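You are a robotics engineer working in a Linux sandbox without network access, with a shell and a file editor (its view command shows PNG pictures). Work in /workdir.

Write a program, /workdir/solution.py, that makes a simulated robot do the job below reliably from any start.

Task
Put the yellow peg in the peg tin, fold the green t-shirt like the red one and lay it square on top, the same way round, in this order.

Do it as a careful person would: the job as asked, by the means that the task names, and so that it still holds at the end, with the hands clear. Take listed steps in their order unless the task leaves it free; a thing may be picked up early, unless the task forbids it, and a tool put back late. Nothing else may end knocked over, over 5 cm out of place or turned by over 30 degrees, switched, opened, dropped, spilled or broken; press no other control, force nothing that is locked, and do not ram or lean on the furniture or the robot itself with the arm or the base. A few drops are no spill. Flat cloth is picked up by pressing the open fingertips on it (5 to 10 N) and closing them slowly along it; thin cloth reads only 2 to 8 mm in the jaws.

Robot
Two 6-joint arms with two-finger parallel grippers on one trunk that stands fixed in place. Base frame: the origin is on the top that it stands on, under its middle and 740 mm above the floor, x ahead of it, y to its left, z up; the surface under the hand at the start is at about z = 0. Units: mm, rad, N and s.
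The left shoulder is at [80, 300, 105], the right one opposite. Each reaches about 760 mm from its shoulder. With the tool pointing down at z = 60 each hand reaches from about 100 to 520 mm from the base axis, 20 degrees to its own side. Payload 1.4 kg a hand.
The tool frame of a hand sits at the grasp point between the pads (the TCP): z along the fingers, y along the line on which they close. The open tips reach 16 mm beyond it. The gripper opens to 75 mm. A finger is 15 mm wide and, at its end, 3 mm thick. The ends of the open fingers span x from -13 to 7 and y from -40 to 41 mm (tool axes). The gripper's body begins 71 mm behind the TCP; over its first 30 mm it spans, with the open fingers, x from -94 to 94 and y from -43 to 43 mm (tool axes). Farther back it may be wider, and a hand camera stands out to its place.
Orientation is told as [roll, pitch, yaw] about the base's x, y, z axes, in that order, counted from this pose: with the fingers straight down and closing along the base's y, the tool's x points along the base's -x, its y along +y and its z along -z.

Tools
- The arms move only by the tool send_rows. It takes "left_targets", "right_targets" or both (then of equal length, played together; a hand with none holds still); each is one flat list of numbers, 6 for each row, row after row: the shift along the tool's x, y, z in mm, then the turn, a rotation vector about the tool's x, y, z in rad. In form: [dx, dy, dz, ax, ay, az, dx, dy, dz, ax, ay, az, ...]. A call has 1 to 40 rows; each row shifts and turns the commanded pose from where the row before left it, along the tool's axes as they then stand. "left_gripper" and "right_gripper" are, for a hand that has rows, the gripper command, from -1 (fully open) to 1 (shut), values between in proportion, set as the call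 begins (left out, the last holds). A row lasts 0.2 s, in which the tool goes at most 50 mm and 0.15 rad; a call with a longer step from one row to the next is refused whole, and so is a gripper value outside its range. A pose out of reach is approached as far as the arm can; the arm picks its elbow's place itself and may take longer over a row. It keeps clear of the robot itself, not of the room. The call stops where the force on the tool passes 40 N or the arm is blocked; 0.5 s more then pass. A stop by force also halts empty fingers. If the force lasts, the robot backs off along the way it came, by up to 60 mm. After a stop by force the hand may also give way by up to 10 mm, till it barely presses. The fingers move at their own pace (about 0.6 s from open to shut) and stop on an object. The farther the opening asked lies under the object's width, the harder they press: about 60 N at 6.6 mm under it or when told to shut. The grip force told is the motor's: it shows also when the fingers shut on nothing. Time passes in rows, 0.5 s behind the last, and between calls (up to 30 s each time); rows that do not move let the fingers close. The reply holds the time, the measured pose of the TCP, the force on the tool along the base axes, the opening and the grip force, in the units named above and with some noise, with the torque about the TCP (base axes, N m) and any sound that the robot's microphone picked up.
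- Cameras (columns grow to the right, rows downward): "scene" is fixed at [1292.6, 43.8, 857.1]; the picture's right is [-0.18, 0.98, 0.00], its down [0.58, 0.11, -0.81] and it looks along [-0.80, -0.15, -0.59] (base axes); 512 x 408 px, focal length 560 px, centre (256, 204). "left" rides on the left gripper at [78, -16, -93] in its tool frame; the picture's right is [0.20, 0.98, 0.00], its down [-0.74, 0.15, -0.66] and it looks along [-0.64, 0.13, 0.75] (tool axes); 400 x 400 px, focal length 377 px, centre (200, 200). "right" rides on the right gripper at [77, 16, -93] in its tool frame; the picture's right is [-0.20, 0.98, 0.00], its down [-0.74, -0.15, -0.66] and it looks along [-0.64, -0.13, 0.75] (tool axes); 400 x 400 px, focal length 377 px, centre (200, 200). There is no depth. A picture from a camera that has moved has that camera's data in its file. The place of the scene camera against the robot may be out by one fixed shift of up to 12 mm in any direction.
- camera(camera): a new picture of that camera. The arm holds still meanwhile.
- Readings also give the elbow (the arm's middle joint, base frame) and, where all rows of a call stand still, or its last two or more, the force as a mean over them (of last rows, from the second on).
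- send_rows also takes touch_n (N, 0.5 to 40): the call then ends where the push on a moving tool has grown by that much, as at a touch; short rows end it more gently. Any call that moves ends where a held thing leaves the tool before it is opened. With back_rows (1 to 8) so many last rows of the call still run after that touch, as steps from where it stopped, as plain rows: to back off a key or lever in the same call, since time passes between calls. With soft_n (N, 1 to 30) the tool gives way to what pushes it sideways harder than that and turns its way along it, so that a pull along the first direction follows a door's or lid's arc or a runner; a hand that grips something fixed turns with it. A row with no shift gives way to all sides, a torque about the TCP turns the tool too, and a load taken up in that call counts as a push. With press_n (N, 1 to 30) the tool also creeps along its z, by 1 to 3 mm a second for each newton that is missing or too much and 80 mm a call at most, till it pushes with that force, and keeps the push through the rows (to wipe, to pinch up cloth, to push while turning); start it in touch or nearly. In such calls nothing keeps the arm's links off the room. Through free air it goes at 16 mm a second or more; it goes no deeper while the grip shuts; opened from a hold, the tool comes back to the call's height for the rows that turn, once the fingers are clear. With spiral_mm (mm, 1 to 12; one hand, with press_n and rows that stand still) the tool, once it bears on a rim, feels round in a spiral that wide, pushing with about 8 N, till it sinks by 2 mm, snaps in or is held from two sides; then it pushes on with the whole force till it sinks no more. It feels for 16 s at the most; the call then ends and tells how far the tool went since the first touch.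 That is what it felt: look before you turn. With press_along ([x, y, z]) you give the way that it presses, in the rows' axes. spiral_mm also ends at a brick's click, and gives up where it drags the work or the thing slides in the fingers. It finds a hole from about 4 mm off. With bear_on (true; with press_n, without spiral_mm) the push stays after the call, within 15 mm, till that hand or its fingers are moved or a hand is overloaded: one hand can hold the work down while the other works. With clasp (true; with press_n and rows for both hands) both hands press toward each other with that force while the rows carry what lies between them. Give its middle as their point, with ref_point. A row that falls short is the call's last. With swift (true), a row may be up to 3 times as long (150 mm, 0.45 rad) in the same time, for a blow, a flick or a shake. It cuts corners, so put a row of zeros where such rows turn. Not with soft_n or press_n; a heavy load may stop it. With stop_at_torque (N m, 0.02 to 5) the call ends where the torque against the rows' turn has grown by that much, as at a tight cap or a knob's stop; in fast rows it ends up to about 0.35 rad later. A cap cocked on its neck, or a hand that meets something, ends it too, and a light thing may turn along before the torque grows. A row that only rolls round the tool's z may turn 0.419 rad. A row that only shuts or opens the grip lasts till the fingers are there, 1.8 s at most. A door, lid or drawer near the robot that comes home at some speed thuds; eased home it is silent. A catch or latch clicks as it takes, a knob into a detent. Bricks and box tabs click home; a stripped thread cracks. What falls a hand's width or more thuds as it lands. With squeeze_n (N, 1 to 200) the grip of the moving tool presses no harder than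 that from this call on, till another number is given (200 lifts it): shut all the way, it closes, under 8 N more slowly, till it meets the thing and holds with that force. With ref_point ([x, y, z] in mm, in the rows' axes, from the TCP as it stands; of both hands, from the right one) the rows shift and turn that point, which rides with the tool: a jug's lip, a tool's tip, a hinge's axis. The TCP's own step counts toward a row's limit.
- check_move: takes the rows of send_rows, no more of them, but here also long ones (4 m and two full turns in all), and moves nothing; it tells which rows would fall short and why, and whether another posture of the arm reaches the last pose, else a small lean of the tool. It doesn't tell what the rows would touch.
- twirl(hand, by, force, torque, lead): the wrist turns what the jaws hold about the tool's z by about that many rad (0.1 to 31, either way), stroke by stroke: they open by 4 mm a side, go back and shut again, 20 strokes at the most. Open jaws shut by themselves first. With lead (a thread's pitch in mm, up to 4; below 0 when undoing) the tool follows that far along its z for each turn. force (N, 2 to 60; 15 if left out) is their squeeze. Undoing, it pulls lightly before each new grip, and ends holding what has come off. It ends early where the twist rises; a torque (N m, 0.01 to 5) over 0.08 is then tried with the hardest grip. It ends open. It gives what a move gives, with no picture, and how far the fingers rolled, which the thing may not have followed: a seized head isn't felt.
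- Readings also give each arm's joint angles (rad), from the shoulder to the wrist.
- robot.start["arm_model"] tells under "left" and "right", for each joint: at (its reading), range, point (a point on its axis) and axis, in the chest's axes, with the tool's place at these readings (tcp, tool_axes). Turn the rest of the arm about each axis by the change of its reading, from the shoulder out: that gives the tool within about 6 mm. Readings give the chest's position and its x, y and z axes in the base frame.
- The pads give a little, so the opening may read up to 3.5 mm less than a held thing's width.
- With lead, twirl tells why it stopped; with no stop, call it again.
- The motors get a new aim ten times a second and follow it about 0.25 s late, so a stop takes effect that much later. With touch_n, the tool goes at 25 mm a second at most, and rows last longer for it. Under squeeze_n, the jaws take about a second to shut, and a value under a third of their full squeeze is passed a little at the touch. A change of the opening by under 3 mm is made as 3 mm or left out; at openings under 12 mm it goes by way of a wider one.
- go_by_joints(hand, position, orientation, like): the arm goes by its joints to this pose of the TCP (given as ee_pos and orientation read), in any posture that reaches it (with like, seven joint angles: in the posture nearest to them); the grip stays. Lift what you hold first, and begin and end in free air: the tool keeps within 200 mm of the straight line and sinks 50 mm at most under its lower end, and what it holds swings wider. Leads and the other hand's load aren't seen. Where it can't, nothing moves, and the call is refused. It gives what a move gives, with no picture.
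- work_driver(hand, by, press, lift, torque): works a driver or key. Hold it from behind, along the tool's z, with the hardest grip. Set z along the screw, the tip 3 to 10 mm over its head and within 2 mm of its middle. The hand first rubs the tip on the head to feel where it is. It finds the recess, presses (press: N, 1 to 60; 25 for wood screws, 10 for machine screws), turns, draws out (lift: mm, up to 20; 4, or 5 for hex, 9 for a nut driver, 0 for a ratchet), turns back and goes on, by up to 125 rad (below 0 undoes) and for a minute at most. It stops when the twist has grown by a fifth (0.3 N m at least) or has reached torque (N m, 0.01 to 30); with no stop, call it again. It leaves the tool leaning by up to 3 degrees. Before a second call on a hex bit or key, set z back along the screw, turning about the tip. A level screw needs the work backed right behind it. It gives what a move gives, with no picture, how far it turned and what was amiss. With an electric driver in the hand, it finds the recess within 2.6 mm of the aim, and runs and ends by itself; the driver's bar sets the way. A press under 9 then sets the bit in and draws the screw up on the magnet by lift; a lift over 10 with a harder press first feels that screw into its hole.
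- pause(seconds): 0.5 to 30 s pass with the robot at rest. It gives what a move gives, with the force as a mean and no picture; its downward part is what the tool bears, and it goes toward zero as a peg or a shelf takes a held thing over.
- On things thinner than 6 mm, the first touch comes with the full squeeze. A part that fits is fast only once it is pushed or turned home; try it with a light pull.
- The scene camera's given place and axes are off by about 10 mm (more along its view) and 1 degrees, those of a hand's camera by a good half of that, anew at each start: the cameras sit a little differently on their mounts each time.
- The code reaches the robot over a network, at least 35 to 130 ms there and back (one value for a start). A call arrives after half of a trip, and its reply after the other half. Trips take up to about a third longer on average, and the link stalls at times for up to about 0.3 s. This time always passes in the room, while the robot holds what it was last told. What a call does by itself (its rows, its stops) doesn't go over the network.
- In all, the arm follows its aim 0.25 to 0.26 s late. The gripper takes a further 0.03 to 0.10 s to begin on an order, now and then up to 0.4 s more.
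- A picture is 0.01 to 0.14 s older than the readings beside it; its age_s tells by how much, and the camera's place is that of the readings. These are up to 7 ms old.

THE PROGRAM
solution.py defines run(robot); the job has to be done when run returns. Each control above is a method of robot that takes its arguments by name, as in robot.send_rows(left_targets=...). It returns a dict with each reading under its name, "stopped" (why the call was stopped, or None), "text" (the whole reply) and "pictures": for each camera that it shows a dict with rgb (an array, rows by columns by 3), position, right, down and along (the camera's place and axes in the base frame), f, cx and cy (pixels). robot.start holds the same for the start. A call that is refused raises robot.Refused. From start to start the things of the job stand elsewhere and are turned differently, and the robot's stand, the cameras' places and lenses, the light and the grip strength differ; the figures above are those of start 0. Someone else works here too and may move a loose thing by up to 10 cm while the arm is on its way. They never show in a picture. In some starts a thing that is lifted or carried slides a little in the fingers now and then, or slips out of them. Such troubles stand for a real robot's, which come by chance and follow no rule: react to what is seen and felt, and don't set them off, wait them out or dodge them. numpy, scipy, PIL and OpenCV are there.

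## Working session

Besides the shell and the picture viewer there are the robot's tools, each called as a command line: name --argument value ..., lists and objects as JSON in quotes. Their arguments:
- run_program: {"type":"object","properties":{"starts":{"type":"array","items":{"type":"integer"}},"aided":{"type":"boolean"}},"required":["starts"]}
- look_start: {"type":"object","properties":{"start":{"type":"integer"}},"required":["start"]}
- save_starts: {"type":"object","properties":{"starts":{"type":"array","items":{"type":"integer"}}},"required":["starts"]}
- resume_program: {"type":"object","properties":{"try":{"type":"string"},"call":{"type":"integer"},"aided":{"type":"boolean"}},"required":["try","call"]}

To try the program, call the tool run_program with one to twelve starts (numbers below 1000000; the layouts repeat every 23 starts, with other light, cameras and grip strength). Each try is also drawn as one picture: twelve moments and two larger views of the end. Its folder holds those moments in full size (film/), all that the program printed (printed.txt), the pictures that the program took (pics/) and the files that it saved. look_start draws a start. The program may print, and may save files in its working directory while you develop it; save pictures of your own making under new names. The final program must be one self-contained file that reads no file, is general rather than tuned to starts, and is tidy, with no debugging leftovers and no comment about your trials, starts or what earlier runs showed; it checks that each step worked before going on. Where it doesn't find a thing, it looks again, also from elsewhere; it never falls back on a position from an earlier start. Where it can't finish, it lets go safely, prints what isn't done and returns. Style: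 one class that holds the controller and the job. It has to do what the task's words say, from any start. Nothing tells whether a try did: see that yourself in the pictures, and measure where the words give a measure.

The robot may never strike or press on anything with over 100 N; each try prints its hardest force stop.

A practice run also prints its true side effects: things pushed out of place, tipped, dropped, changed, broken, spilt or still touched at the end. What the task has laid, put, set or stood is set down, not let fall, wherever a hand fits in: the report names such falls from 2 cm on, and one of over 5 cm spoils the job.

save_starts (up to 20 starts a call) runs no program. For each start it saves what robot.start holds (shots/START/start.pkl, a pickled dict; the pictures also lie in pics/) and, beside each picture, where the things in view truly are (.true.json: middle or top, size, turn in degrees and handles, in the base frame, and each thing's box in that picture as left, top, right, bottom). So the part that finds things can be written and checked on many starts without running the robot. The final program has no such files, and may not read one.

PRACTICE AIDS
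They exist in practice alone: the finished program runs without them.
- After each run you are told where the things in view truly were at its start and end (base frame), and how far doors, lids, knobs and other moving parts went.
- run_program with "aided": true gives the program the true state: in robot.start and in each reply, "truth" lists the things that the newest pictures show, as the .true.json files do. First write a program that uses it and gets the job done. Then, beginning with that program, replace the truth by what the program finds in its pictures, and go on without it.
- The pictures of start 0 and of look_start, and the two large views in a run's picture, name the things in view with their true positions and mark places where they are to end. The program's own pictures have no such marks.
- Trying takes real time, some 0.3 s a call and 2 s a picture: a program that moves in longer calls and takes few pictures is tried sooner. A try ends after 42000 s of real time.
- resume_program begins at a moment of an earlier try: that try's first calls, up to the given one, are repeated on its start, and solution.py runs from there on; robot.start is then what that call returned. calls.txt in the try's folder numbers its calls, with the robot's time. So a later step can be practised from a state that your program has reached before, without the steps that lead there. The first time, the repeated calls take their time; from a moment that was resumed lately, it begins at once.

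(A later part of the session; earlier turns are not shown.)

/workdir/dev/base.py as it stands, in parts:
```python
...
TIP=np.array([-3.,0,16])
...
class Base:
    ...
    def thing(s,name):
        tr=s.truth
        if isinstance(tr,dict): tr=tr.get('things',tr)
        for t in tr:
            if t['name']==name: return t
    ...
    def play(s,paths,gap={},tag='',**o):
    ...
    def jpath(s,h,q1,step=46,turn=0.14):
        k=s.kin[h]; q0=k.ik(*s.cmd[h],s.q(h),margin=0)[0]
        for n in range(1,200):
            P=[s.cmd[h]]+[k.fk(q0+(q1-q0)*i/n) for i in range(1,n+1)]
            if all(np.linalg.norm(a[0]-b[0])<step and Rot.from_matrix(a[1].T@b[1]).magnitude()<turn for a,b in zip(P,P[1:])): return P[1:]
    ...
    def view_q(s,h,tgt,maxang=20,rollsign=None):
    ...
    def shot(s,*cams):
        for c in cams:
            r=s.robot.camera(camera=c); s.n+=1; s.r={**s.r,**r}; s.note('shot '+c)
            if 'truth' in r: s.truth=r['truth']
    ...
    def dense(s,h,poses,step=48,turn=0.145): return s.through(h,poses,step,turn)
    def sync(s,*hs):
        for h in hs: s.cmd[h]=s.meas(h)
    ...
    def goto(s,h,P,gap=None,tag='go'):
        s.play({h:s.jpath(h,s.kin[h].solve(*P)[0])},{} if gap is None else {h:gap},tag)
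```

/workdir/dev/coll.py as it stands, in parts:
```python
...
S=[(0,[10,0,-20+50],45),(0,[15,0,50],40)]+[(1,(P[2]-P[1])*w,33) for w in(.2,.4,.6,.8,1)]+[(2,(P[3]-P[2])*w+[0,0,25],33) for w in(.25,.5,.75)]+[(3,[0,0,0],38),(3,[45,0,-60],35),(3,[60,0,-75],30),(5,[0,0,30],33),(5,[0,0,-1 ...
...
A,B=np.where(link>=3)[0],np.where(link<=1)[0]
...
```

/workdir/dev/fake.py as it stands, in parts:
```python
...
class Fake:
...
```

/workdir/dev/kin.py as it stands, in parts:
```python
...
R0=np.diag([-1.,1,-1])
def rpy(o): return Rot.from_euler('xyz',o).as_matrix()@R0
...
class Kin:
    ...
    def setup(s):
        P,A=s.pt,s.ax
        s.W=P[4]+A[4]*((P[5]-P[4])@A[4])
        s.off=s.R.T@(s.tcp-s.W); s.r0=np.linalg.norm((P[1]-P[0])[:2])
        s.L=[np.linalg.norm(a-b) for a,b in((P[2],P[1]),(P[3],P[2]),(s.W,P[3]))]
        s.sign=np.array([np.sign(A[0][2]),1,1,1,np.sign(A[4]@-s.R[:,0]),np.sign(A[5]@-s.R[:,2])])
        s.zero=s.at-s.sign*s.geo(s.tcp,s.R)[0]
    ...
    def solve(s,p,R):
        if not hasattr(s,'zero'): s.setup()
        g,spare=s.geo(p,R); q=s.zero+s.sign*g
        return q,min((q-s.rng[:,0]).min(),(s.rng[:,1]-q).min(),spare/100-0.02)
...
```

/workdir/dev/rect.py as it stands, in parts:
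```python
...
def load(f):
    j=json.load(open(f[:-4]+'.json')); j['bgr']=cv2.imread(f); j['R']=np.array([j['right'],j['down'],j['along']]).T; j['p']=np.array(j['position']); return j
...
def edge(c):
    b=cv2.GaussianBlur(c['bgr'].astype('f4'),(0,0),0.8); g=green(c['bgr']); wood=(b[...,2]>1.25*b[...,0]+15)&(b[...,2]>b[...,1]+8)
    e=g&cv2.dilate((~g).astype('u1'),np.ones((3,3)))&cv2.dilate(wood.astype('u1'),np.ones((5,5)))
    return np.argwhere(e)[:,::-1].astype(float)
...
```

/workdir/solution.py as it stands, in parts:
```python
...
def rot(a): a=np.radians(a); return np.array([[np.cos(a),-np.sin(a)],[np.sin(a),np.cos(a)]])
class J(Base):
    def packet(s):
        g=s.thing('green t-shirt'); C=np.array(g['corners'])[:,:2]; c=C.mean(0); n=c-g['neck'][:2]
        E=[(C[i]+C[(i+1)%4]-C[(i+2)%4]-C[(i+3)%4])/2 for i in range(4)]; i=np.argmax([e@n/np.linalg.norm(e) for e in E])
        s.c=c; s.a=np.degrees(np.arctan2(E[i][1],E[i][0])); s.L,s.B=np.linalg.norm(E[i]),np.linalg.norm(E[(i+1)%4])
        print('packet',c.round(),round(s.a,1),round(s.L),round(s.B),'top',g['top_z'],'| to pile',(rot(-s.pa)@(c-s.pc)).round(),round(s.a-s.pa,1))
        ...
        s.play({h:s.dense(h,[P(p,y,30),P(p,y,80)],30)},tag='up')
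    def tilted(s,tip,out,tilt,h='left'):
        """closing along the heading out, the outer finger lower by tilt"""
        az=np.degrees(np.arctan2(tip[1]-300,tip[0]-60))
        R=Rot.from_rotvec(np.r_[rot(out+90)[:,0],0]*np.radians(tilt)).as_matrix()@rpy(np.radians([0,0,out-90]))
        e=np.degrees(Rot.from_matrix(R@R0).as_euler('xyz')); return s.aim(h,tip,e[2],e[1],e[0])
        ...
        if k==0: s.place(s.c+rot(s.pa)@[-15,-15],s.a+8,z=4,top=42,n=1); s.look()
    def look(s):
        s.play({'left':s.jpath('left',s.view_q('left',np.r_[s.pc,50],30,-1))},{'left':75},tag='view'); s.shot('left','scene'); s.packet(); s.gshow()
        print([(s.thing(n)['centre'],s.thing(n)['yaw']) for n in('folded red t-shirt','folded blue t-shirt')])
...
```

View /workdir/start0/pics/000_scene.png

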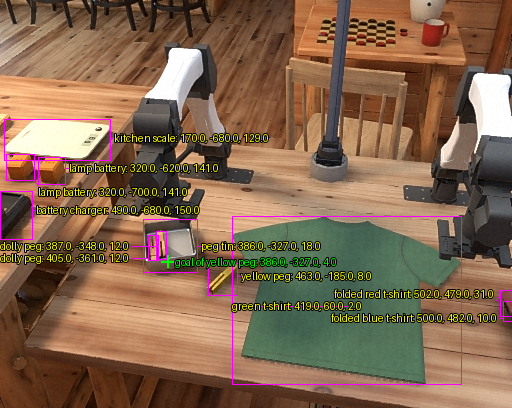

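```bash
cd /workdir; cat dev/tile.py dev/rect.py dev/fake.py dev/fk.sh; ls runs/017_start187 runs/017_start187/pics runs/019_start187/pics; cat runs/017_start187/out.txt | cut -c1-220; python3 -c "
import pickle
L=pickle.load(open('dev/layouts.pkl','rb'))
for k in range(23):
    d=L[k]; g=d.get('green t-shirt'); r=d.get('folded red t-shirt'); t=d.get('peg tin'); p=d.get('yellow peg')
    import numpy as np
    f=lambda o:None if o is None else (np.round(o['centre'][:2]).astype(int).tolist(),round(o.get('yaw',0)))
    print(k,np.round(g['neck'][:2]) if g else None,f(r),f(t),f(p))
"
```

```text
import sys,cv2,numpy as np,os
out,cols,h=sys.argv[1],int(sys.argv[2]),int(sys.argv[3])
ims=[]
for f in sys.argv[4:]:
    im=cv2.imread(f); s=h/im.shape[0]; im=cv2.resize(im,None,fx=s,fy=s,interpolation=cv2.INTER_AREA if s<1 else cv2.INTER_CUBIC)
    cv2.putText(im,os.path.basename(f)[:-4],(3,14),0,0.5,(0,255,255),1); ims.append(im)
rows=[np.hstack(ims[i:i+cols]) for i in range(0,len(ims),cols)]
W=max(r.shape[1] for r in rows)
cv2.imwrite(out,np.vstack([np.pad(r,((0,0),(0,W-r.shape[1]),(0,0))) for r in rows]))
"""rectify observer pictures with a camera fitted to the flat shirt of the first picture"""
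import sys,glob,json,pickle,cv2,numpy as np,os
from scipy.optimize import least_squares
from scipy.spatial.transform import Rotation as Rot
from scipy.spatial import cKDTree
H=[(0,0),(-3,27),(-15,52),(2,80),(27,137),(88,252),(96,255),(183,203),(172,166),(434.5,166.5)]
POLY=np.array(H+[(u,-v) for u,v in H[:0:-1]],float)
def dense(P,step=1):
    return np.vstack([a+(b-a)*np.linspace(0,1,int(np.linalg.norm(b-a)/step)+1,endpoint=False)[:,None] for a,b in zip(P,np.roll(P,-1,0))])
def load(f):
    j=json.load(open(f[:-4]+'.json')); j['bgr']=cv2.imread(f); j['R']=np.array([j['right'],j['down'],j['along']]).T; j['p']=np.array(j['position']); return j
def green(b):
    b=cv2.GaussianBlur(b.astype('f4'),(0,0),0.8); return (b[...,1]>1.08*b[...,2]+2)&(b[...,1]>b[...,0])
def edge(c):
    b=cv2.GaussianBlur(c['bgr'].astype('f4'),(0,0),0.8); g=green(c['bgr']); wood=(b[...,2]>1.25*b[...,0]+15)&(b[...,2]>b[...,1]+8)
    e=g&cv2.dilate((~g).astype('u1'),np.ones((3,3)))&cv2.dilate(wood.astype('u1'),np.ones((5,5)))
    return np.argwhere(e)[:,::-1].astype(float)
def back(c,px,z=3):
    d=np.c_[(px[:,0]+.5-c['cx'])/c['f'],(px[:,1]+.5-c['cy'])/c['f'],np.ones(len(px))]@c['R'].T
    return c['p']+d*((z-c['p'][2])/d[:,2])[:,None]
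def frame(g):
    c=np.array(g['own_corners'])[:,:2]; o=np.array(g['neck'][:2]); e=(c[0]+c[1])/2-o; e/=np.linalg.norm(e); return o,np.array([e,[-e[1],e[0]]])
def fit(c,g):
    o,A=frame(g); tr=cKDTree(o+dense(POLY)@A); px=edge(c)
    def cam(x): return {**c,'R':Rot.from_rotvec(x[:3]).as_matrix()@c['R'],'p':c['p']+x[3:]}
    x=np.zeros(6)
    for fs in (20,5,2): x=least_squares(lambda x:np.r_[tr.query(back(cam(x),px)[:,:2])[0],x[3:]/2],x,loss='soft_l1',f_scale=fs,x_scale=[.01]*3+[5]*3).x
    return x
def rect(c,x,org,A,u=(-60,480),v=(-280,280),s=1,z=6):
    R=Rot.from_rotvec(x[:3]).as_matrix()@c['R']; p=c['p']+x[3:]
    U,V=np.meshgrid(np.arange(u[1],u[0],-1/s),np.arange(v[1],v[0],-1/s),indexing='ij')
    P=(np.dstack([org[0]+U*A[0,0]+V*A[1,0],org[1]+U*A[0,1]+V*A[1,1],U*0+z])-p)@R
    return cv2.remap(c['bgr'],(P[...,0]/P[...,2]*c['f']+c['cx']-.5).astype('f4'),(P[...,1]/P[...,2]*c['f']+c['cy']-.5).astype('f4'),cv2.INTER_CUBIC)
def truths(d): 
    out=[]
    for e in pickle.load(open(d+'/log.pkl','rb')):
        if e['tag'].startswith('shot'): out+=[t for t in e['r'].get('truth',[]) if t['name']=='green t-shirt']
    return out
if __name__=='__main__':
    cols=int(sys.argv[1]); which=[int(a) for a in sys.argv[2].split(',')]; ims=[]
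    for d in sys.argv[3:]:
        F=sorted(glob.glob(d+'/pics/*right.png'))[1:]; T=truths(d); x=fit(load(F[0]),T[0]); print(d,np.degrees(x[:3]).round(1),x[3:].round())
        o,A=frame(T[0]); c=np.array(T[-1]['own_corners'])[1,:2]-T[-1]['neck'][:2]
        a=np.arctan2(c[1],c[0])+np.arctan2(166.5,434.5); A=np.array([[np.cos(a),np.sin(a)],[-np.sin(a),np.cos(a)]]); o=np.array(T[-1]['neck'][:2])
        for w in which:
            im=rect(load(F[w]),x,o,A,u=(-30,460),v=(-110,210))
            for v in (94,):cv2.line(im,(210-v,0),(210-v,500),(0,255,255),1)
            cv2.putText(im,d.split('start')[1]+'/'+str((int(d.split('start')[1])-3)//23),(200,20),0,.6,(0,255,255),2); ims.append(im)
    while len(ims)%cols: ims.append(ims[0]*0)
    cv2.imwrite('/workdir/view/t.png',np.vstack([np.hstack(ims[i:i+cols]) for i in range(0,len(ims),cols)]))
"""kinematic stand-in, only to catch programming errors before a real try"""
import sys,os,pickle,json,numpy as np,importlib.util
sys.path.insert(0,'/workdir/dev')
from kin import *
import coll
class Fake:
    class Refused(Exception): pass
    def __init__(s,i):
        s.start=pickle.load(open(f'/workdir/shots/{i}/start.pkl','rb'))
        T={}
        for c in ('scene','left','right'):
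            for t in json.load(open(f'/workdir/shots/{i}/pics/000_{c}.true.json'))['things']: T[t['name']]=t
        T={**pickle.load(open('/workdir/dev/layouts.pkl','rb'))[i%23],**T}; s.start['truth']=list(T.values()); s.r=dict(s.start)
        s.k={h:Kin(s.start,h) for h in('left','right')}; s.q={h:s.k[h].at.copy() for h in s.k}
        s.c={h:(np.array(s.r[h+'_ee_pos']),rpy(s.r[h+'_orientation'])) for h in s.k}; s.trace=[]
    def send_rows(s,**kw):
        s.r=dict(s.r); m=3 if kw.get('swift') else 1
        rows={h:np.array(kw[h+'_targets']).reshape(-1,6) for h in s.k if h+'_targets' in kw}
        n=len(next(iter(rows.values()))); assert 1<=n<=40
        for i in range(n):
            for h,rr in rows.items():
                r=rr[i]; assert np.linalg.norm(r[:3])<=50*m and np.linalg.norm(r[3:])<=.15*m,r
                p,R=s.c[h]; s.c[h]=(p+R@r[:3],R@Rot.from_rotvec(r[3:]).as_matrix())
                s.q[h],e=s.k[h].ik(*s.c[h],s.q[h],margin=0)
                if e>2: print('   !! short',h,i,round(e),s.c[h][0].round(),s.q[h].round(2))
            c=coll.clearance(s.q['left'],s.q['right'])
            if min(c)<10: print('   !! near',i,np.round(c))
            s.trace.append({h:s.q[h].copy() for h in s.q})
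        for h in rows:
            p,R=s.k[h].fk(s.q[h]); s.r[h+'_ee_pos']=list(p); s.r[h+'_orientation']=list(Rot.from_matrix(R@R0).as_euler('xyz'))
            s.r[h+'_joint angles']=list(np.insert(s.q[h],2,0))
            if h+'_gripper' in kw: s.r[h+'_finger_gap']=max(4,37.5*(1-kw[h+'_gripper']))
        s.r['time']=round(s.r['time']+.2*n+.6,1); return s.r
    def camera(s,camera): return {k:s.r[k] for k in ('pictures','truth','text','stopped')}
    def pause(s,seconds): return s.r
if __name__=='__main__':
    sp=importlib.util.spec_from_file_location('sol','/workdir/solution.py'); m=importlib.util.module_from_spec(sp); sp.loader.exec_module(m)
    for a in sys.argv[1:]:
        i=int(a); d=f'/tmp/fake/0_start{i}'; os.makedirs(d,exist_ok=True); os.chdir(d); print('=====',i)
        m.run(Fake(i if os.path.exists(f'/workdir/shots/{i}') else i%23))
#!/bin/bash
# dry run of variants 0..N-1
rm -rf /tmp/variant; mkdir /tmp/variant; for i in $(seq $1); do python3 /workdir/dev/fake.py ${2:-3} 2>&1 | grep -v 'shirt' | cut -c1-90; done; rm -rf /tmp/variant; mkdir /tmp/variant
runs/017_start187:
calls.txt
film
film.png
log.pkl
out.txt
pics
printed.txt
solution.py

runs/017_start187/pics:
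071_right.json
071_right.png
076_right.json
076_right.png
078_right.json
078_right.png
083_left.json
083_left.png
085_left.json
085_left.png
086_right.json
086_right.png
089_right.json
089_right.png
090_scene.json
090_scene.png
092_right.json
092_right.png
093_scene.json
093_scene.png
095_right.json
095_right.png
096_scene.json
096_scene.png
099_left.json
099_left.png
100_scene.json
100_scene.png

runs/019_start187/pics:
071_right.json
071_right.png
076_right.json
076_right.png
081_left.json
081_left.png
083_left.json
083_left.png
084_right.json
084_right.png
086_right.json
086_right.png
087_scene.json
087_scene.png
089_right.json
089_right.png
090_scene.json
090_scene.png
092_right.json
092_right.png
093_scene.json
093_scene.png
095_right.json
095_right.png
096_scene.json
096_scene.png
099_left.json
099_left.png
100_scene.json
100_scene.png
variant 1 18:55:44
#53 t=94.0 w=2 view right tip [196.  -45.8 458.1] err [-0.1 -0.3 -1.2] [-0.   0.1  0.2] F [2.9, -1.5, -5.3] gap 75.1 
packet [360. 179.] -15.6 202 171 top 35.0 | to pile [-150. -253.] -29.6
#55 t=95.8 w=7 go left tip [358.7 178.9  73.1] err [-1.5 -0.2  3. ] [-0.8 -0.6 -0.2] F [-6.0, 1.3, -1.9] gap 74.5 
#56 t=97.5 w=28 press left tip [361.8 178.1   9.4] err [ 1.7 -1.1 11.4] [-0.1 -0.5 -0.2] F [2.1, -0.7, 7.5] gap 74.5 
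#57 t=99.7 w=79 slide left tip [487.6 248.4   9.4] err [-8.1 -3.9 11.5] [-0.1  1.2 -0.8] F [-9.1, 0.9, 1.7] gap 74.5 
packet [486. 242.] 12.2 201 170 top 36.0 | to pile [ -13. -222.] -1.8
#59 t=100.7 w=146 slide left tip [498.4 257.5   9.8] err [-7.8 -4.9 11.8] [-0.1  0.9 -0.6] F [-8.8, -0.8, 1.8] gap 74.5 
packet [496. 251.] 14.3 201 169 top 36.0 | to pile [  -0. -217.] 0.3
#61 t=102.1 w=194 up left tip [506.  258.6  68.7] err [ -0.2  -4.  -11.2] [ 0.3  1.4 -0.5] F [3.2, -0.5, -1.5] gap 74.5 
packet [496. 251.] 14.3 201 169 top 36.0 | to pile [  -0. -217.] 0.3
#62 t=103.2 w=196 go left tip [477.4 319.3  77.2] err [-0.6 -2.1 -4.9] [ 0.9  1.1 -0. ] F [-1.9, -1.1, -0.6] gap 55.4 
#63 t=105.0 w=213 press left tip [481.3 321.5   7.4] err [ 2.7  0.3 10.1] [ 0.1 -0.8  0.2] F [7.0, 2.1, 6.5] gap 55.4 
#65 t=107.2 w=265 close left tip [481.6 318.4   8.7] err [ 2.9 -2.4 12.1] [-1.4 -1.2  0.2] F [3.3, 0.3, 3.5] gap 5.9 
#68 t=109.0 w=313 drag left tip [463.5 389.7  77.7] err [ 2.4 -1.2 -2.3] [-1.2 -0.2 -0. ] F [11.1, 2.8, 1.9] gap 5.8 
#71 t=110.4 w=351 drag left tip [445.8 455.5  78. ] err [ 1.6 -5.4  4.8] [-1.5 -1.4 -0.1] F [-6.5, -3.7, -2.3] gap 5.8 
#74 t=111.8 w=392 drag left tip [430.1 522.3  60.7] err [ 3.2 -8.6  4.7] [-2.1 -1.8 -0.3] F [-6.6, -5.4, -1.1] gap 5.8 
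#77 t=113.5 w=431 release left tip [419.  564.7 108.7] err [ 0.8 -0.4 -1.3] [-1.1 -0.6 -0.1] F [2.8, 1.6, 0.8] gap 29.9 
#78 t=117.7 w=448 view left tip [271.5 422.3 355. ] err [-3.4  3.9 -0.4] [-1.2 -1.   0.3] F [1.0, 1.0, 4.2] gap 75.1 
packet [450. 451.] 13.9 193 173 top 79.0 | to pile [  3. -11.] -0.1
   shirt [[375.0, 387.0, 44.0], [361.0, 472.0, 48.0], [453.0, 399.0, 41.0], [419.0, 489.0, 56.0]] neck [350.0, 428.0, 43.0] top 79.0 open 0.26
0 [216.  60.] ([502, 479], 98) ([386, -327], 112) ([463, -185], -22)
1 [125.  80.] ([439, 394], 89) ([369, -279], 101) ([559, -326], -97)
2 [134.  28.] ([320, 418], 96) ([428, -303], 96) ([523, -414], -25)
3 [93. 54.] ([444, 461], 104) ([492, -324], 95) ([563, -205], -58)
4 [155. 197.] None ([326, -231], 99) ([503, -175], -135)
5 [163. 133.] None ([286, -239], 84) ([425, -208], -144)
6 [258.  14.] ([366, 442], 70) ([359, -364], 106) ([498, -290], -80)
7 [145. 163.] ([422, 504], 102) ([326, -161], 94) ([523, -215], -65)
8 [183. 148.] ([495, 546], 92) ([391, -140], 93) ([462, -295], -125)
9 [126. 150.] ([226, 561], 107) ([307, -227], 50) ([523, -134], 166)
10 [152. 134.] None ([302, -185], 91) ([453, -163], 39)
11 [143.   8.] ([362, 424], 81) ([385, -307], 68) ([503, -252], 91)
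12 [142.  42.] ([362, 487], 71) ([351, -311], 124) ([511, -317], 84)
13 [128. 167.] None ([308, -237], 71) ([542, -146], 111)
14 [232.  61.] ([431, 445], 115) ([478, -224], 78) ([489, -406], -56)
15 [123. 158.] ([231, 582], 101) ([347, -225], 119) ([482, -188], 67)
16 [143. 148.] ([453, 532], 118) ([317, -258], 102) ([473, -204], -53)
17 [152. 184.] None ([469, -116], 96) ([515, -236], 60)
18 [153. 129.] ([449, 556], 60) ([312, -202], 112) ([427, -303], -94)
19 [119.  45.] ([486, 396], 94) ([352, -314], 55) ([509, -238], 66)
20 [122. 175.] None ([404, -212], 94) ([550, -78], 119)
21 [127. 183.] ([323, 544], 89) ([395, -203], 111) ([565, -92], -67)
22 [136. 184.] ([467, 524], 98) ([262, -186], 66) ([464, -291], -58)
```

```bash
cd /workdir; python3 dev/tile.py view/t.png 4 400 runs/019_start187/pics/{086_right,089_right,092_right,095_right,099_left}.png runs/019_start187/pics/{090,093,096}_scene.png; tail -32 runs/019_start187/out.txt | cut -c1-200; cat runs/019_start187/printed.txt | tail -20
```

```text
variant 1 19:15:56
#53 t=94.0 w=2 view right tip [195.8 -45.9 458.3] err [-0.3 -0.4 -1. ] [-0.1 -0.   0.2] F [4.2, -1.4, -5.1] gap 75.1 
packet [360. 179.] -15.6 202 171 top 35.0 | to pile [-150. -253.] -29.6
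#55 t=95.7 w=7 go left tip [358.8 179.6  73.3] err [-1.4  0.6  3.2] [-0.8 -0.7 -0. ] F [-6.2, 1.2, -1.9] gap 74.5 
#56 t=97.4 w=30 press left tip [361.8 177.8   9.2] err [ 1.7 -1.4 11.2] [-0.  -0.6 -0.1] F [2.4, -0.5, 8.0] gap 74.5 
#57 t=99.6 w=91 slide left tip [495.7 239.2   9.8] err [-10.1  -5.4  11.9] [-0.1  1.3 -1.1] F [-11.6, 0.5, 1.2] gap 74.5 
packet [493. 234.] 13.9 200 169 top 36.0 | to pile [  -8. -233.] -0.1
#59 t=101.0 w=122 up left tip [506.  241.1  74.2] err [ 0.  -3.5 -5.7] [ 0.3  0.8 -0.7] F [5.1, -1.1, 1.5] gap 74.5 
packet [493. 234.] 13.9 200 169 top 36.0 | to pile [  -8. -233.] -0.1
#60 t=102.1 w=125 go left tip [475.4 300.4  77.4] err [ 0.4 -3.9 -4.7] [ 0.9  1.2 -0.2] F [9.2, 1.1, 1.9] gap 55.4 
#61 t=103.9 w=140 press left tip [478.1 305.6   7.4] err [ 2.5  1.5 10.1] [ 0.1 -1.1  0.1] F [0.8, -0.4, 4.3] gap 55.4 
#63 t=106.1 w=206 close left tip [478.  302.6   8.1] err [ 2.4 -1.2 11.5] [-1.  -1.2  0. ] F [4.7, 1.1, 5.5] gap 5.8 
#66 t=107.8 w=260 drag left tip [467.2 341.4 128.9] err [ 0.1 -0.4 -6.1] [-0.8  0.5 -0. ] F [8.2, 1.7, 1.2] gap 5.8 
[444.0, 461.0, 31.0]
#69 t=109.0 w=292 drag left tip [455.3 397.9 129.5] err [ 0.1 -0.7  4.1] [-0.9 -1.2 -0.2] F [-5.6, -3.3, -3.5] gap 5.8 
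[444.0, 461.0, 31.0]
#72 t=110.3 w=326 drag left tip [444.  452.9  82.6] err [ 0.8 -2.6  4.4] [-1.  -1.6 -0.1] F [-0.3, -1.2, -0.2] gap 5.8 
[444.0, 461.0, 31.0]
#75 t=111.7 w=372 drag left tip [429.4 523.6  60.3] err [ 2.5 -7.5  4.3] [-1.7 -1.6 -0.1] F [-9.5, -6.3, -3.5] gap 5.8 
[438.0, 495.0, 31.0]
#78 t=113.4 w=425 release left tip [418.7 565.5 105.5] err [ 0.7  0.3 -4.5] [-1.3 -0.3 -0.1] F [6.9, 4.1, 2.7] gap 29.7 
#79 t=117.5 w=453 view left tip [270.  423.8 354.1] err [-4.9  5.3 -1.3] [-1.  -0.8  0.4] F [0.4, 1.4, 3.0] gap 75.1 
packet [449. 452.] 14.3 190 175 top 77.0 | to pile [  3. -10.] 0.3
   shirt [[375.0, 386.0, 46.0], [361.0, 474.0, 48.0], [455.0, 398.0, 45.0], [418.0, 490.0, 56.0]] neck [351.0, 427.0, 43.0] top 77.0 open 0.26
[([438.0, 495.0, 31.0], 103.0), ([442.0, 464.0, 10.0], 101.0)]
```

View /workdir/view/t.png

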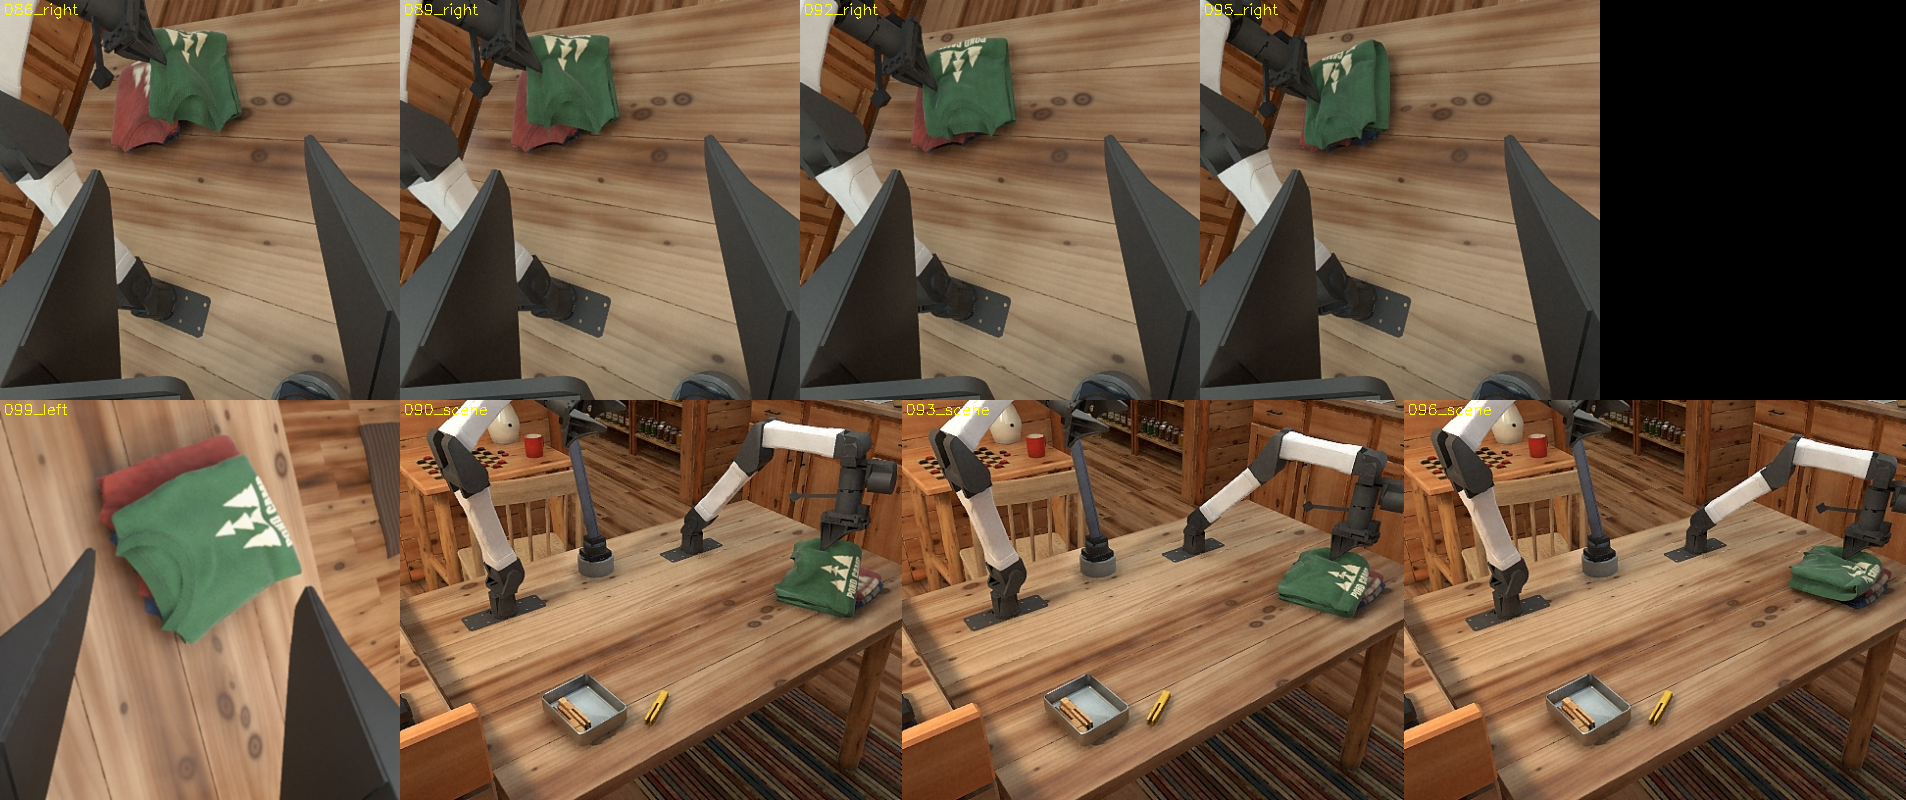

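```bash
cd /workdir; grep "'name'" runs/015_start187/out.txt; python3 - <<'E'
import pickle
for r in ('016','017','019'):
    L=pickle.load(open(f'runs/{r}_start187/log.pkl','rb'))
    e=[e for e in L if e['tag'].startswith('shot')][-1]
    for t in e['r']['truth']:
        if 'shirt' in t['name']: print(r,t)
E
cat runs/019_start187/film/../printed.txt; ls runs/015_start187/pics runs/016_start187/pics | grep png; cat runs/015_start187/out.txt | cut -c1-170
```

```text
{'name': 'green t-shirt', 'centre': [493.0, 40.0, 13.0], 'corners': [[393.0, -38.0, 16.0], [597.0, -48.0, 29.0], [607.0, 116.0, 28.0], [407.0, 136.0, 6.0]], 'top_z': 35.0, 'own_corners': [[594.0, 70.0, 7.0], [576.0, -12.0, 6.0], [512.0, 92.0, 8.0], [512.0, -6.0, 15.0]], 'lies_open': 0.26, 'neck': [602.0, 33.0, 2.0]}
016 {'name': 'green t-shirt', 'centre': [440.0, 440.0, 52.0], 'corners': [[313.0, 480.0, 58.0], [394.0, 312.0, 15.0], [561.0, 406.0, 56.0], [484.0, 559.0, 50.0]], 'top_z': 72.0, 'own_corners': [[365.0, 356.0, 44.0], [342.0, 428.0, 47.0], [443.0, 377.0, 51.0], [398.0, 469.0, 57.0]], 'lies_open': 0.26, 'neck': [345.0, 401.0, 49.0]}
016 {'name': 'folded red t-shirt', 'centre': [444.0, 461.0, 31.0], 'size': [189.0, 229.0, 21.0], 'yaw': 104.0, 'tilt': 0, 'foot_top_z': [21.0, 42.0]}
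016 {'name': 'folded blue t-shirt', 'centre': [442.0, 463.0, 10.0], 'size': [189.0, 229.0, 21.0], 'yaw': 102.0, 'tilt': 0, 'foot_top_z': [-2.0, 22.0]}
017 {'name': 'green t-shirt', 'centre': [455.0, 455.0, 50.0], 'corners': [[327.0, 511.0, 54.0], [385.0, 344.0, 37.0], [566.0, 392.0, 39.0], [521.0, 556.0, 53.0]], 'top_z': 79.0, 'own_corners': [[375.0, 387.0, 44.0], [361.0, 472.0, 48.0], [453.0, 399.0, 41.0], [419.0, 489.0, 56.0]], 'lies_open': 0.26, 'neck': [350.0, 428.0, 43.0]}
017 {'name': 'folded red t-shirt', 'centre': [433.0, 501.0, 31.0], 'size': [189.0, 229.0, 21.0], 'yaw': 105.0, 'tilt': 0, 'foot_top_z': [21.0, 42.0]}
017 {'name': 'folded blue t-shirt', 'centre': [442.0, 464.0, 10.0], 'size': [189.0, 229.0, 21.0], 'yaw': 102.0, 'tilt': 0, 'foot_top_z': [-2.0, 22.0]}
019 {'name': 'green t-shirt', 'centre': [456.0, 456.0, 51.0], 'corners': [[328.0, 512.0, 54.0], [386.0, 344.0, 42.0], [565.0, 392.0, 45.0], [518.0, 558.0, 51.0]], 'top_z': 77.0, 'own_corners': [[375.0, 386.0, 46.0], [361.0, 474.0, 48.0], [455.0, 398.0, 45.0], [418.0, 490.0, 56.0]], 'lies_open': 0.26, 'neck': [351.0, 427.0, 43.0]}
019 {'name': 'folded red t-shirt', 'centre': [438.0, 495.0, 31.0], 'size': [189.0, 229.0, 21.0], 'yaw': 103.0, 'tilt': 0, 'foot_top_z': [21.0, 42.0]}
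019 {'name': 'folded blue t-shirt', 'centre': [442.0, 464.0, 10.0], 'size': [189.0, 229.0, 21.0], 'yaw': 101.0, 'tilt': 0, 'foot_top_z': [-2.0, 22.0]}
031_scene.png
036_scene.png
041_left.png
042_right.png
046_scene.png
048_scene.png
049_left.png
054_right.png
055_scene.png
060_right.png
063_right.png
067_right.png
068_scene.png
071_right.png
076_right.png
078_right.png
083_left.png
085_left.png
086_right.png
088_right.png
089_scene.png
091_right.png
092_scene.png
094_right.png
095_scene.png
098_left.png
099_scene.png
variant 0 18:22:26
frame [91. 63.] -2.3
#24 t=48.4 w=7 go left tip [430.   54.2  67.1] err [-0.6  5.  -2.9] [-0.6  0.3 -0.3] F [-8.6, 6.4, -4.2] gap 75.1 
#25 t=50.1 w=22 press left tip [430.4  47.5   5. ] err [-0.4 -1.7 13. ] [-0.4 -0.4  0.1] F [5.6, -2.4, 8.0] gap 74.9 
#26 t=52.7 w=73 slide left tip [509.3  38.2  63.5] err [ -6.   -1.5 -16.2] [1.3 1.9 0.3] F [-5.6, 2.3, -3.9] gap 75.1 
   shirt [[587.0, 76.0, 8.0], [571.0, -6.0, 7.0], [246.0, 119.0, 24.0], [243.0, 27.0, 21.0]] neck [153.0, 65.0, 2.0] top 25.0 open 0.52
frame [153.  65.] -4.0
#28 t=55.9 w=84 go left tip [240.  154.5  69.2] err [-1.6 -2.8 -0.5] [1.7 0.6 0.4] F [2.1, -1.5, 1.7] gap 46.1 
#29 t=58.9 w=94 go right tip [229.6 -41.   71.1] err [ 1.5 -2.5  1.2] [-0.2 -0.4 -0.4] F [3.2, 3.3, 1.6] gap 46.3 
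#30 t=61.2 w=115 press left tip [181.7 117.1  11.8] err [ 11.4 -14.   19.1] [-4.5 -3.2 -0.5] F [-2.8, 1.9, 13.3] gap 45.7 
#30 t=61.2 w=115 press right tip [162.7  11.9   9.8] err [ 2.4 14.8 17.1] [ 3.8 -1.6  1. ] F [-0.4, -2.4, 7.8] gap 46.1 
#33 t=63.3 w=163 close left tip [193.  107.9  14.4] err [ 22.1 -22.7  22.2] [-6.6 -5.9 -0.6] F [-2.3, 1.3, 12.7] gap 4.0 
#33 t=63.3 w=163 close right tip [167.3  17.7  10.5] err [ 6.7 20.3 18.4] [ 5.1 -2.7  0.8] F [0.7, -0.8, 7.8] gap 3.8 
#34 t=66.0 w=224 arc left tip [466.4 109.5  83.4] err [-1.2 -1.4  2.7] [-0.9 -1.  -0.9] F [-7.4, 1.8, -2.8] gap 3.8 
#34 t=66.0 w=224 arc right tip [453.5 -18.7  82.9] err [-4.5  5.8  2.1] [ 0.9 -1.   0.8] F [-6.9, -2.6, -3.4] gap 3.8 
#36 t=67.7 w=269 arc left tip [557.5 101.5  25.5] err [-8.9 -2.4  3.5] [-0.4  1.4 -0.5] F [-12.0, 2.2, -0.8] gap 3.8 
#36 t=67.7 w=269 arc right tip [550.6 -21.5  31.9] err [-6.5  9.9  9.7] [ 1.  -0.2  1.2] F [-11.0, -4.0, -1.3] gap 3.8 
#39 t=69.9 w=329 release left tip [573.8 191.   82.2] err [ 0.9 -2.7 -7.9] [-0.6  0.7 -0.3] F [9.7, -0.1, 1.2] gap 19.8 
#39 t=69.9 w=329 release right tip [ 552.4 -113.5   86. ] err [ 1.6  7.8 -4.1] [ 0.4 -0.3  0.4] F [8.5, 1.3, 2.0] gap 19.6 
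#40 t=73.0 w=348 away left tip [302.  329.3 129.6] err [ 1.9 -0.3 -0.4] [-1.2 -0.1 -1. ] F [4.0, -1.3, 3.8] gap 19.8 
#41 t=76.6 w=362 view right tip [ 277.3 -139.2  398. ] err [-1.9  1.  -0.2] [ 1.8 -0.1  0.7] F [0.5, 1.0, 3.2] gap 75.1 
   shirt [[594.0, 70.0, 7.0], [576.0, -12.0, 6.0], [512.0, 92.0, 8.0], [512.0, -6.0, 15.0]] neck [602.0, 33.0, 2.0] top 35.0 open 0.26
{'name': 'green t-shirt', 'centre': [493.0, 40.0, 13.0], 'corners': [[393.0, -38.0, 16.0], [597.0, -48.0, 29.0], [607.0, 116.0, 28.0], [407.0, 136.0, 6.0]], 'top_z': 35.0
#44 t=80.7 w=374 go left tip [493.6  38.1  74.9] err [ 0.3 -1.4  4.8] [-1.6 -0.6  0.4] F [-0.5, 1.9, -0.9] gap 74.5 
#45 t=82.3 w=391 press left tip [493.6  40.1  13.5] err [ 0.4  0.1 13.5] [-0.1 -0.8 -0.3] F [-0.1, 1.0, 3.3] gap 74.5 
#46 t=85.3 w=530 turn left tip [431.1 102.5   9.9] err [ 9.2 -2.4  9.8] [ 0.  -1.8 -1.5] F [7.4, -3.8, 5.6] gap 74.5 
   shirt [[436.0, 206.0, 9.0], [514.0, 173.0, 6.0], [400.0, 129.0, 8.0], [494.0, 113.0, 15.0]] neck [472.0, 208.0, 2.0] top 37.0 open 0.27
#48 t=88.4 w=640 turn left tip [362.  163.2   9.7] err [11.3 -6.2  9.7] [-1.6 -2.1 -1.5] F [-0.8, -1.3, 3.6] gap 74.5 
   shirt [[266.0, 171.0, 9.0], [302.0, 248.0, 6.0], [342.0, 133.0, 8.0], [360.0, 227.0, 14.0]] neck [264.0, 207.0, 2.0] top 38.0 open 0.26
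#50 t=89.6 w=672 up left tip [349.8 170.9  85.3] err [ 0.2  0.8 -4.7] [ 0.4  1.5 -1.1] F [-3.2, 0.0, -2.2] gap 74.5 
#51 t=91.8 w=676 away left tip [304.9 332.4 133.3] err [5.1 2.1 3.4] [ 1.2  0.8 -0.4] F [2.8, -0.8, 3.3] gap 74.5 
#52 t=93.0 w=679 view right tip [214.9 -77.1 401.9] err [-2.3 -1.  -3.1] [0.7 0.2 0.6] F [4.4, -2.2, -5.6] gap 75.1 
   shirt [[263.0, 171.0, 9.0], [297.0, 249.0, 6.0], [339.0, 134.0, 9.0], [356.0, 230.0, 15.0]] neck [262.0, 208.0, 2.0] top 35.0 open 0.27
```

```bash
cd /workdir; python3 - <<'E'
import cv2,numpy as np
d='runs/019_start187/pics/'
def crop(f,x,y,w,h,s): 
    im=cv2.imread(d+f+'.png')[y:y+h,x:x+w]; return cv2.resize(im,(s*w//h,s),interpolation=cv2.INTER_CUBIC)
a=np.hstack([crop('081_left',0,0,400,400,480),crop('083_left',0,0,400,400,480),crop('087_scene',352,110,160,160,480)])
b=np.hstack([crop(f,352,110,160,160,480) for f in('090_scene','096_scene','100_scene')])
cv2.imwrite('view/t.png',np.vstack([a,b]))
E
```

```text
(no output)
```

View /workdir/view/t.png

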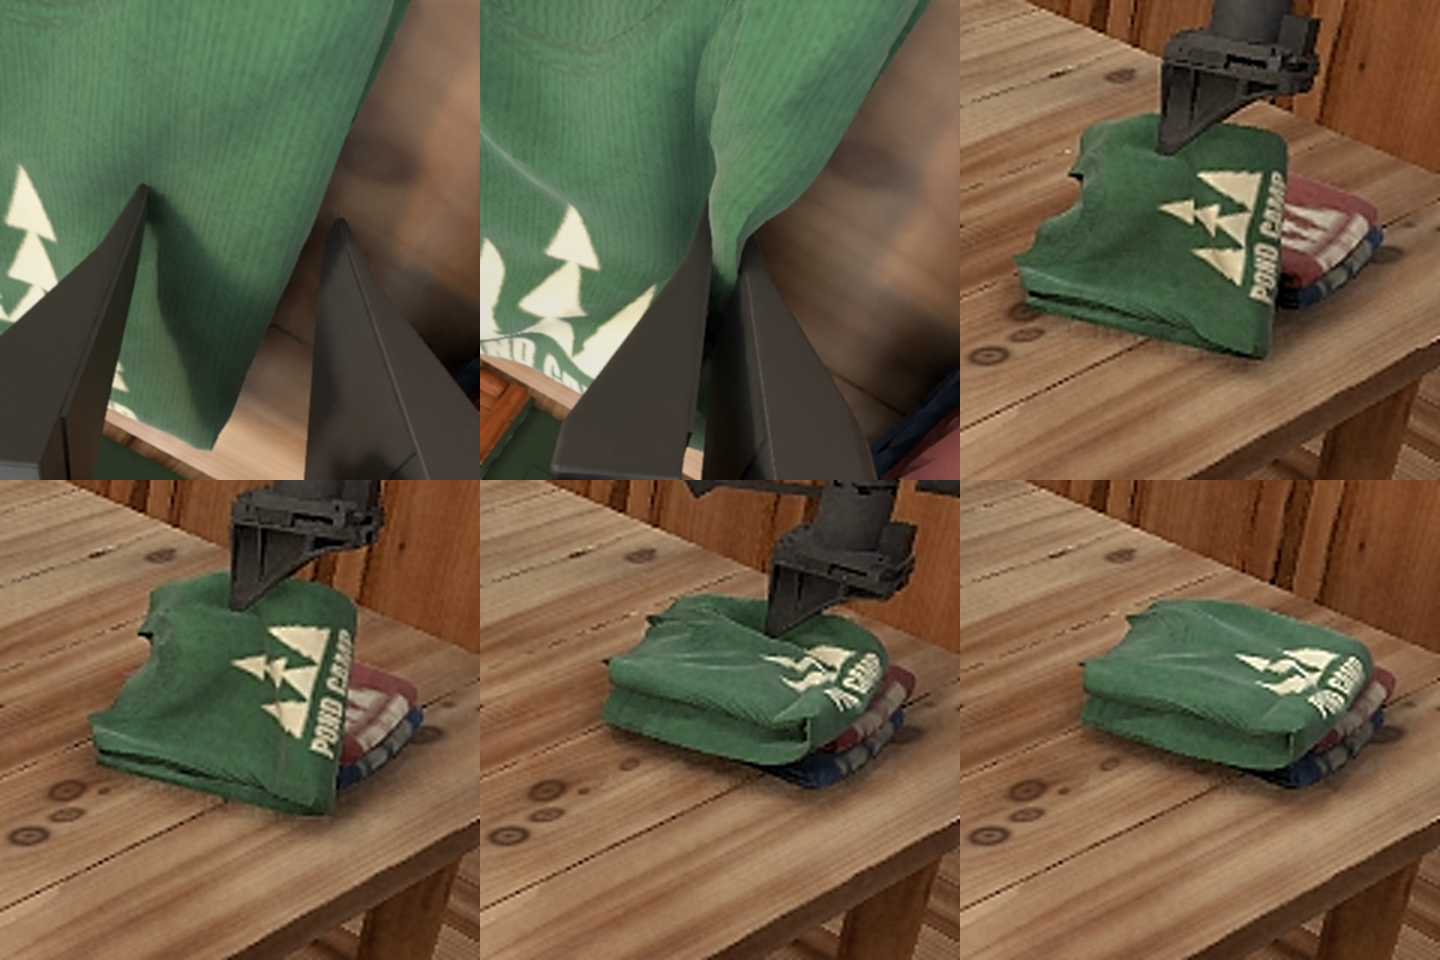

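```bash
cd /workdir/dev; python3 - <<'E'
from base import *
st=pickle.load(open('/workdir/shots/3/start.pkl','rb')); k=Kin(st,'left'); k.setup(); print(k.L,k.off,k.rng.round(2),k.r0,k.pt[1])
def need(tip,yaw=0):
    tip=np.array(tip,float); R=rpy(np.radians([0,0,yaw])); d=tip[:2]-[60,300]; ax=np.array([d[1],-d[0],0])/np.linalg.norm(d)
    for t in np.arange(0,80,1.0):
        RR=Rot.from_rotvec(ax*np.radians(t)).as_matrix()@R
        if k.solve(tip-RR@TIP,RR)[1]>0.05: return t
    return -1
for z in (0,60,135,160,190,220,250):
    print(z,[need([60+r,300,z]) for r in range(200,620,40)])
E
```

```text
[np.float64(264.064689044181), np.float64(252.2377251721082), np.float64(74.01711263293227)] [ 4.40109291e+01 -2.44031406e-02  1.66284263e+02] [[-2.58  3.02]
 [-1.54  2.06]
 [ 0.03  3.05]
 [-1.54  1.54]
 [ 0.03  3.11]
 [-2.06  2.06]] 20.00099997500125 [ 80.2 299.8 105. ]
0 [np.float64(0.0), np.float64(0.0), np.float64(0.0), np.float64(0.0), np.float64(0.0), np.float64(0.0), np.float64(0.0), np.float64(4.0), np.float64(13.0), np.float64(21.0), np.float64(30.0)]
60 [np.float64(0.0), np.float64(0.0), np.float64(0.0), np.float64(0.0), np.float64(0.0), np.float64(0.0), np.float64(2.0), np.float64(9.0), np.float64(18.0), np.float64(26.0), np.float64(34.0)]
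135 [np.float64(0.0), np.float64(0.0), np.float64(0.0), np.float64(0.0), np.float64(4.0), np.float64(8.0), np.float64(12.0), np.float64(18.0), np.float64(26.0), np.float64(34.0), np.float64(41.0)]
160 [np.float64(4.0), np.float64(3.0), np.float64(4.0), np.float64(5.0), np.float64(8.0), np.float64(12.0), np.float64(16.0), np.float64(22.0), np.float64(29.0), np.float64(37.0), np.float64(44.0)]
190 [np.float64(12.0), np.float64(10.0), np.float64(10.0), np.float64(12.0), np.float64(14.0), np.float64(17.0), np.float64(21.0), np.float64(26.0), np.float64(34.0), np.float64(41.0), np.float64(48.0)]
220 [np.float64(20.0), np.float64(18.0), np.float64(17.0), np.float64(18.0), np.float64(19.0), np.float64(22.0), np.float64(25.0), np.float64(31.0), np.float64(38.0), np.float64(45.0), np.float64(52.0)]
250 [np.float64(28.0), np.float64(25.0), np.float64(24.0), np.float64(24.0), np.float64(25.0), np.float64(27.0), np.float64(30.0), np.float64(36.0), np.float64(43.0), np.float64(49.0), np.float64(56.0)]
```

```bash
cd /workdir; python3 - <<'E'
s=open('solution.py').read()
a=s.index('    def tilted'); b=s.index('    def look')
s=s[:a]+'''    def edge(s,tip,a,phi,tilt,h='left'):
        for t in range(int(tilt),-40,-1):
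            R=Rot.from_euler('ZXY',[a,-t,-phi],degrees=True).as_matrix()@R0; P=(np.array(tip)-R@TIP,R)
            if s.kin[h].solve(*P)[1]>0.06: return P
        print('no reach',tip); return P
    def drag(s,path,phi,op=56,tilt=15,inset=12):
        h='left'; s.packet(); A=rot(s.pa)
        a=s.c+rot(s.a)@[0,s.B/2-inset]; a0=A.T@(a-s.pc); up=op/2*np.sin(np.radians(tilt))
        P=lambda z:s.edge(np.r_[a,z+up],s.a,phi,tilt)
        s.goto(h,P(75),op); s.sync(h)
        s.play({h:s.dense(h,[P(30),P(-10)],15)},tag='press')
        s.play({h:[P(-10-.2*i) for i in range(1,5)]},{h:0},'close'); s.shot('left')
        if s.r['left_finger_gap']<1: raise SystemExit
        Q=lambda y,z,t=15:s.edge(np.r_[s.pc+A@[np.interp(y,[a0[1],-60],[a0[0],0]),y],z],s.pa,phi,t)
        s.play({h:s.dense(h,[Q(a0[1]+10,35)]+[Q(*w) for w in path[:3]],40)},tag='drag'); s.shot('right','scene'); print(s.thing('folded red t-shirt')['centre'])
        s.play({h:s.dense(h,[Q(*w) for w in path[3:]],30)},tag='drag'); s.shot('right','scene'); print(s.thing('folded red t-shirt')['centre'])
        y,z,t=path[-1]
        s.play({h:s.dense(h,[Q(y+d,z+e,t) for d,e in((3,0),(10,0),(25,2),(35,14),(35,54))])},{h:30},'release')
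    def go(s):
        r=pickle.load(open('/workdir/dev/layouts.pkl','rb'))[3]['folded red t-shirt']; s.pc=np.array(r['centre'][:2]); s.pa=r['yaw']-90
        s.play({'right':s.jpath('right',s.view_q('right',[380,330,0],60,-1))},tag='view'); s.shot('right'); k=s.variant
        s.place(s.pc+rot(s.pa)@[8,-225],s.pa+2,n=1)
        if k==0: s.drag([(-115,135,15),(-60,155,10),(-10,185,10),(25,175,10),(55,145,10),(80,100,10),(90,58,10)],22)
        if k==1: s.drag([(-125,135,15),(-125,200,0),(-85,232,0),(-70,215,0),(-20,180,5),(30,140,10),(70,95,10),(90,58,10)],24)
        s.look()
'''+s[b:]
open('solution.py','w').write(s)
E
cat > /tmp/t.py <<'E'
import sys; sys.path.insert(0,'/workdir/dev'); sys.path.insert(0,'/workdir')
import os; os.makedirs('/tmp/fake/0_start3',exist_ok=True); os.chdir('/tmp/fake/0_start3')
import fake,pickle,solution as S
for k in (0,1):
    f=fake.Fake(3); e=[e for e in pickle.load(open('/workdir/runs/015_start187/log.pkl','rb')) if e['n']==52][0]
    f.r={**f.r,**e['r']}; f.start=f.r; f.r['truth']=[t for t in f.r['truth'] if 'red' not in t['name'] and 'blue' not in t['name']]+[t for n,t in pickle.load(open('/workdir/dev/layouts.pkl','rb'))[3].items() if 'folded' in n]
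    j=S.J(f,('015_start187',52)); j.variant=k; f.c=dict(j.cmd); j.packet0=j.packet
    import numpy as np
    def place(c,a,n): j.c,j.a,j.L,j.B=c,a,200,170; j.packet=lambda:0
    j.place=place; j.go()
E
python3 /tmp/t.py | cut -c1-100; rm -rf /tmp/variant; mkdir /tmp/variant
```

```text
variant 2 19:41:37
#53 t=94.0 w=0 view right tip [196.1 -45.4 459.3] err [-0.1  0.1 -0. ] [0. 0. 0.] F [4.4, -2.2, -5.6
#55 t=95.6 w=0 go left tip [486.1 314.8  82.3] err [-0.  0.  0.] [ 0. -0. -0.] F [2.9, -0.8, 1.5] ga
#56 t=97.6 w=0 press left tip [486.1 314.8  -2.7] err [-0. -0.  0.] [ 0. -0. -0.] F [2.9, -0.8, 1.5]
#57 t=99.0 w=0 close left tip [486.1 314.8  -3.5] err [-0. -0.  0.] [ 0. -0. -0.] F [2.9, -0.8, 1.5]
#59 t=101.2 w=0 drag left tip [446.4 451.3 185. ] err [0. 0. 0.] [-0.  0. -0.] F [2.9, -0.8, 1.5] ga
[444.0, 461.0, 31.0]
#62 t=103.4 w=0 drag left tip [422.2 548.3  58. ] err [0. 0. 0.] [-0.  0. -0.] F [2.9, -0.8, 1.5] ga
[444.0, 461.0, 31.0]
#65 t=105.0 w=0 release left tip [413.8 582.3 112. ] err [0. 0. 0.] [-0.  0. -0.] F [2.9, -0.8, 1.5]
#66 t=109.4 w=0 view left tip [274.8 418.7 355.3] err [ 0. -0. -0.] [-0.  0.  0.] F [2.9, -0.8, 1.5]
   shirt [[263.0, 171.0, 9.0], [297.0, 249.0, 6.0], [339.0, 134.0, 9.0], [356.0, 230.0, 15.0]] neck 
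[([444.0, 461.0, 31.0], 104.0), ([442.0, 463.0, 10.0], 102.0)]
variant 3 19:41:37
#53 t=94.0 w=0 view right tip [196.1 -45.4 459.3] err [-0.1  0.1 -0. ] [0. 0. 0.] F [4.4, -2.2, -5.6
#55 t=95.6 w=0 go left tip [486.  314.8  82.3] err [-0.  0.  0.] [ 0. -0. -0.] F [2.9, -0.8, 1.5] ga
#56 t=97.6 w=0 press left tip [486.1 314.8  -2.7] err [-0. -0.  0.] [ 0. -0. -0.] F [2.9, -0.8, 1.5]
#57 t=99.0 w=0 close left tip [486.1 314.8  -3.5] err [-0. -0.  0.] [ 0. -0. -0.] F [2.9, -0.8, 1.5]
no reach [466.00026957 378.88312478 232.        ]
   !! short left 10 15 [459. 368. 242.] [0.1  0.55 0.79 1.55 2.32 0.1 ]
#59 t=101.8 w=0 drag left tip [466.  378.9 232. ] err [0. 0. 0.] [-0.  0.  0.] F [2.9, -0.8, 1.5] ga
[444.0, 461.0, 31.0]
#62 t=105.6 w=0 drag left tip [422.2 548.3  58. ] err [0. 0. 0.] [-0.  0. -0.] F [2.9, -0.8, 1.5] ga
[444.0, 461.0, 31.0]
#65 t=107.2 w=0 release left tip [413.8 582.3 112. ] err [0. 0. 0.] [-0.  0. -0.] F [2.9, -0.8, 1.5]
#66 t=111.6 w=0 view left tip [274.8 418.7 355.3] err [ 0. -0. -0.] [-0.  0.  0.] F [2.9, -0.8, 1.5]
   shirt [[263.0, 171.0, 9.0], [297.0, 249.0, 6.0], [339.0, 134.0, 9.0], [356.0, 230.0, 15.0]] neck 
[([444.0, 461.0, 31.0], 104.0), ([442.0, 463.0, 10.0], 102.0)]
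```

```bash
cd /workdir; sed -i 's/(90,58,10)\],24)/(90,58,10)],30)/' solution.py; python3 /tmp/t.py | grep -E 'reach|short|near'; rm -rf /tmp/variant; mkdir /tmp/variant
```

```text
(no output)
```

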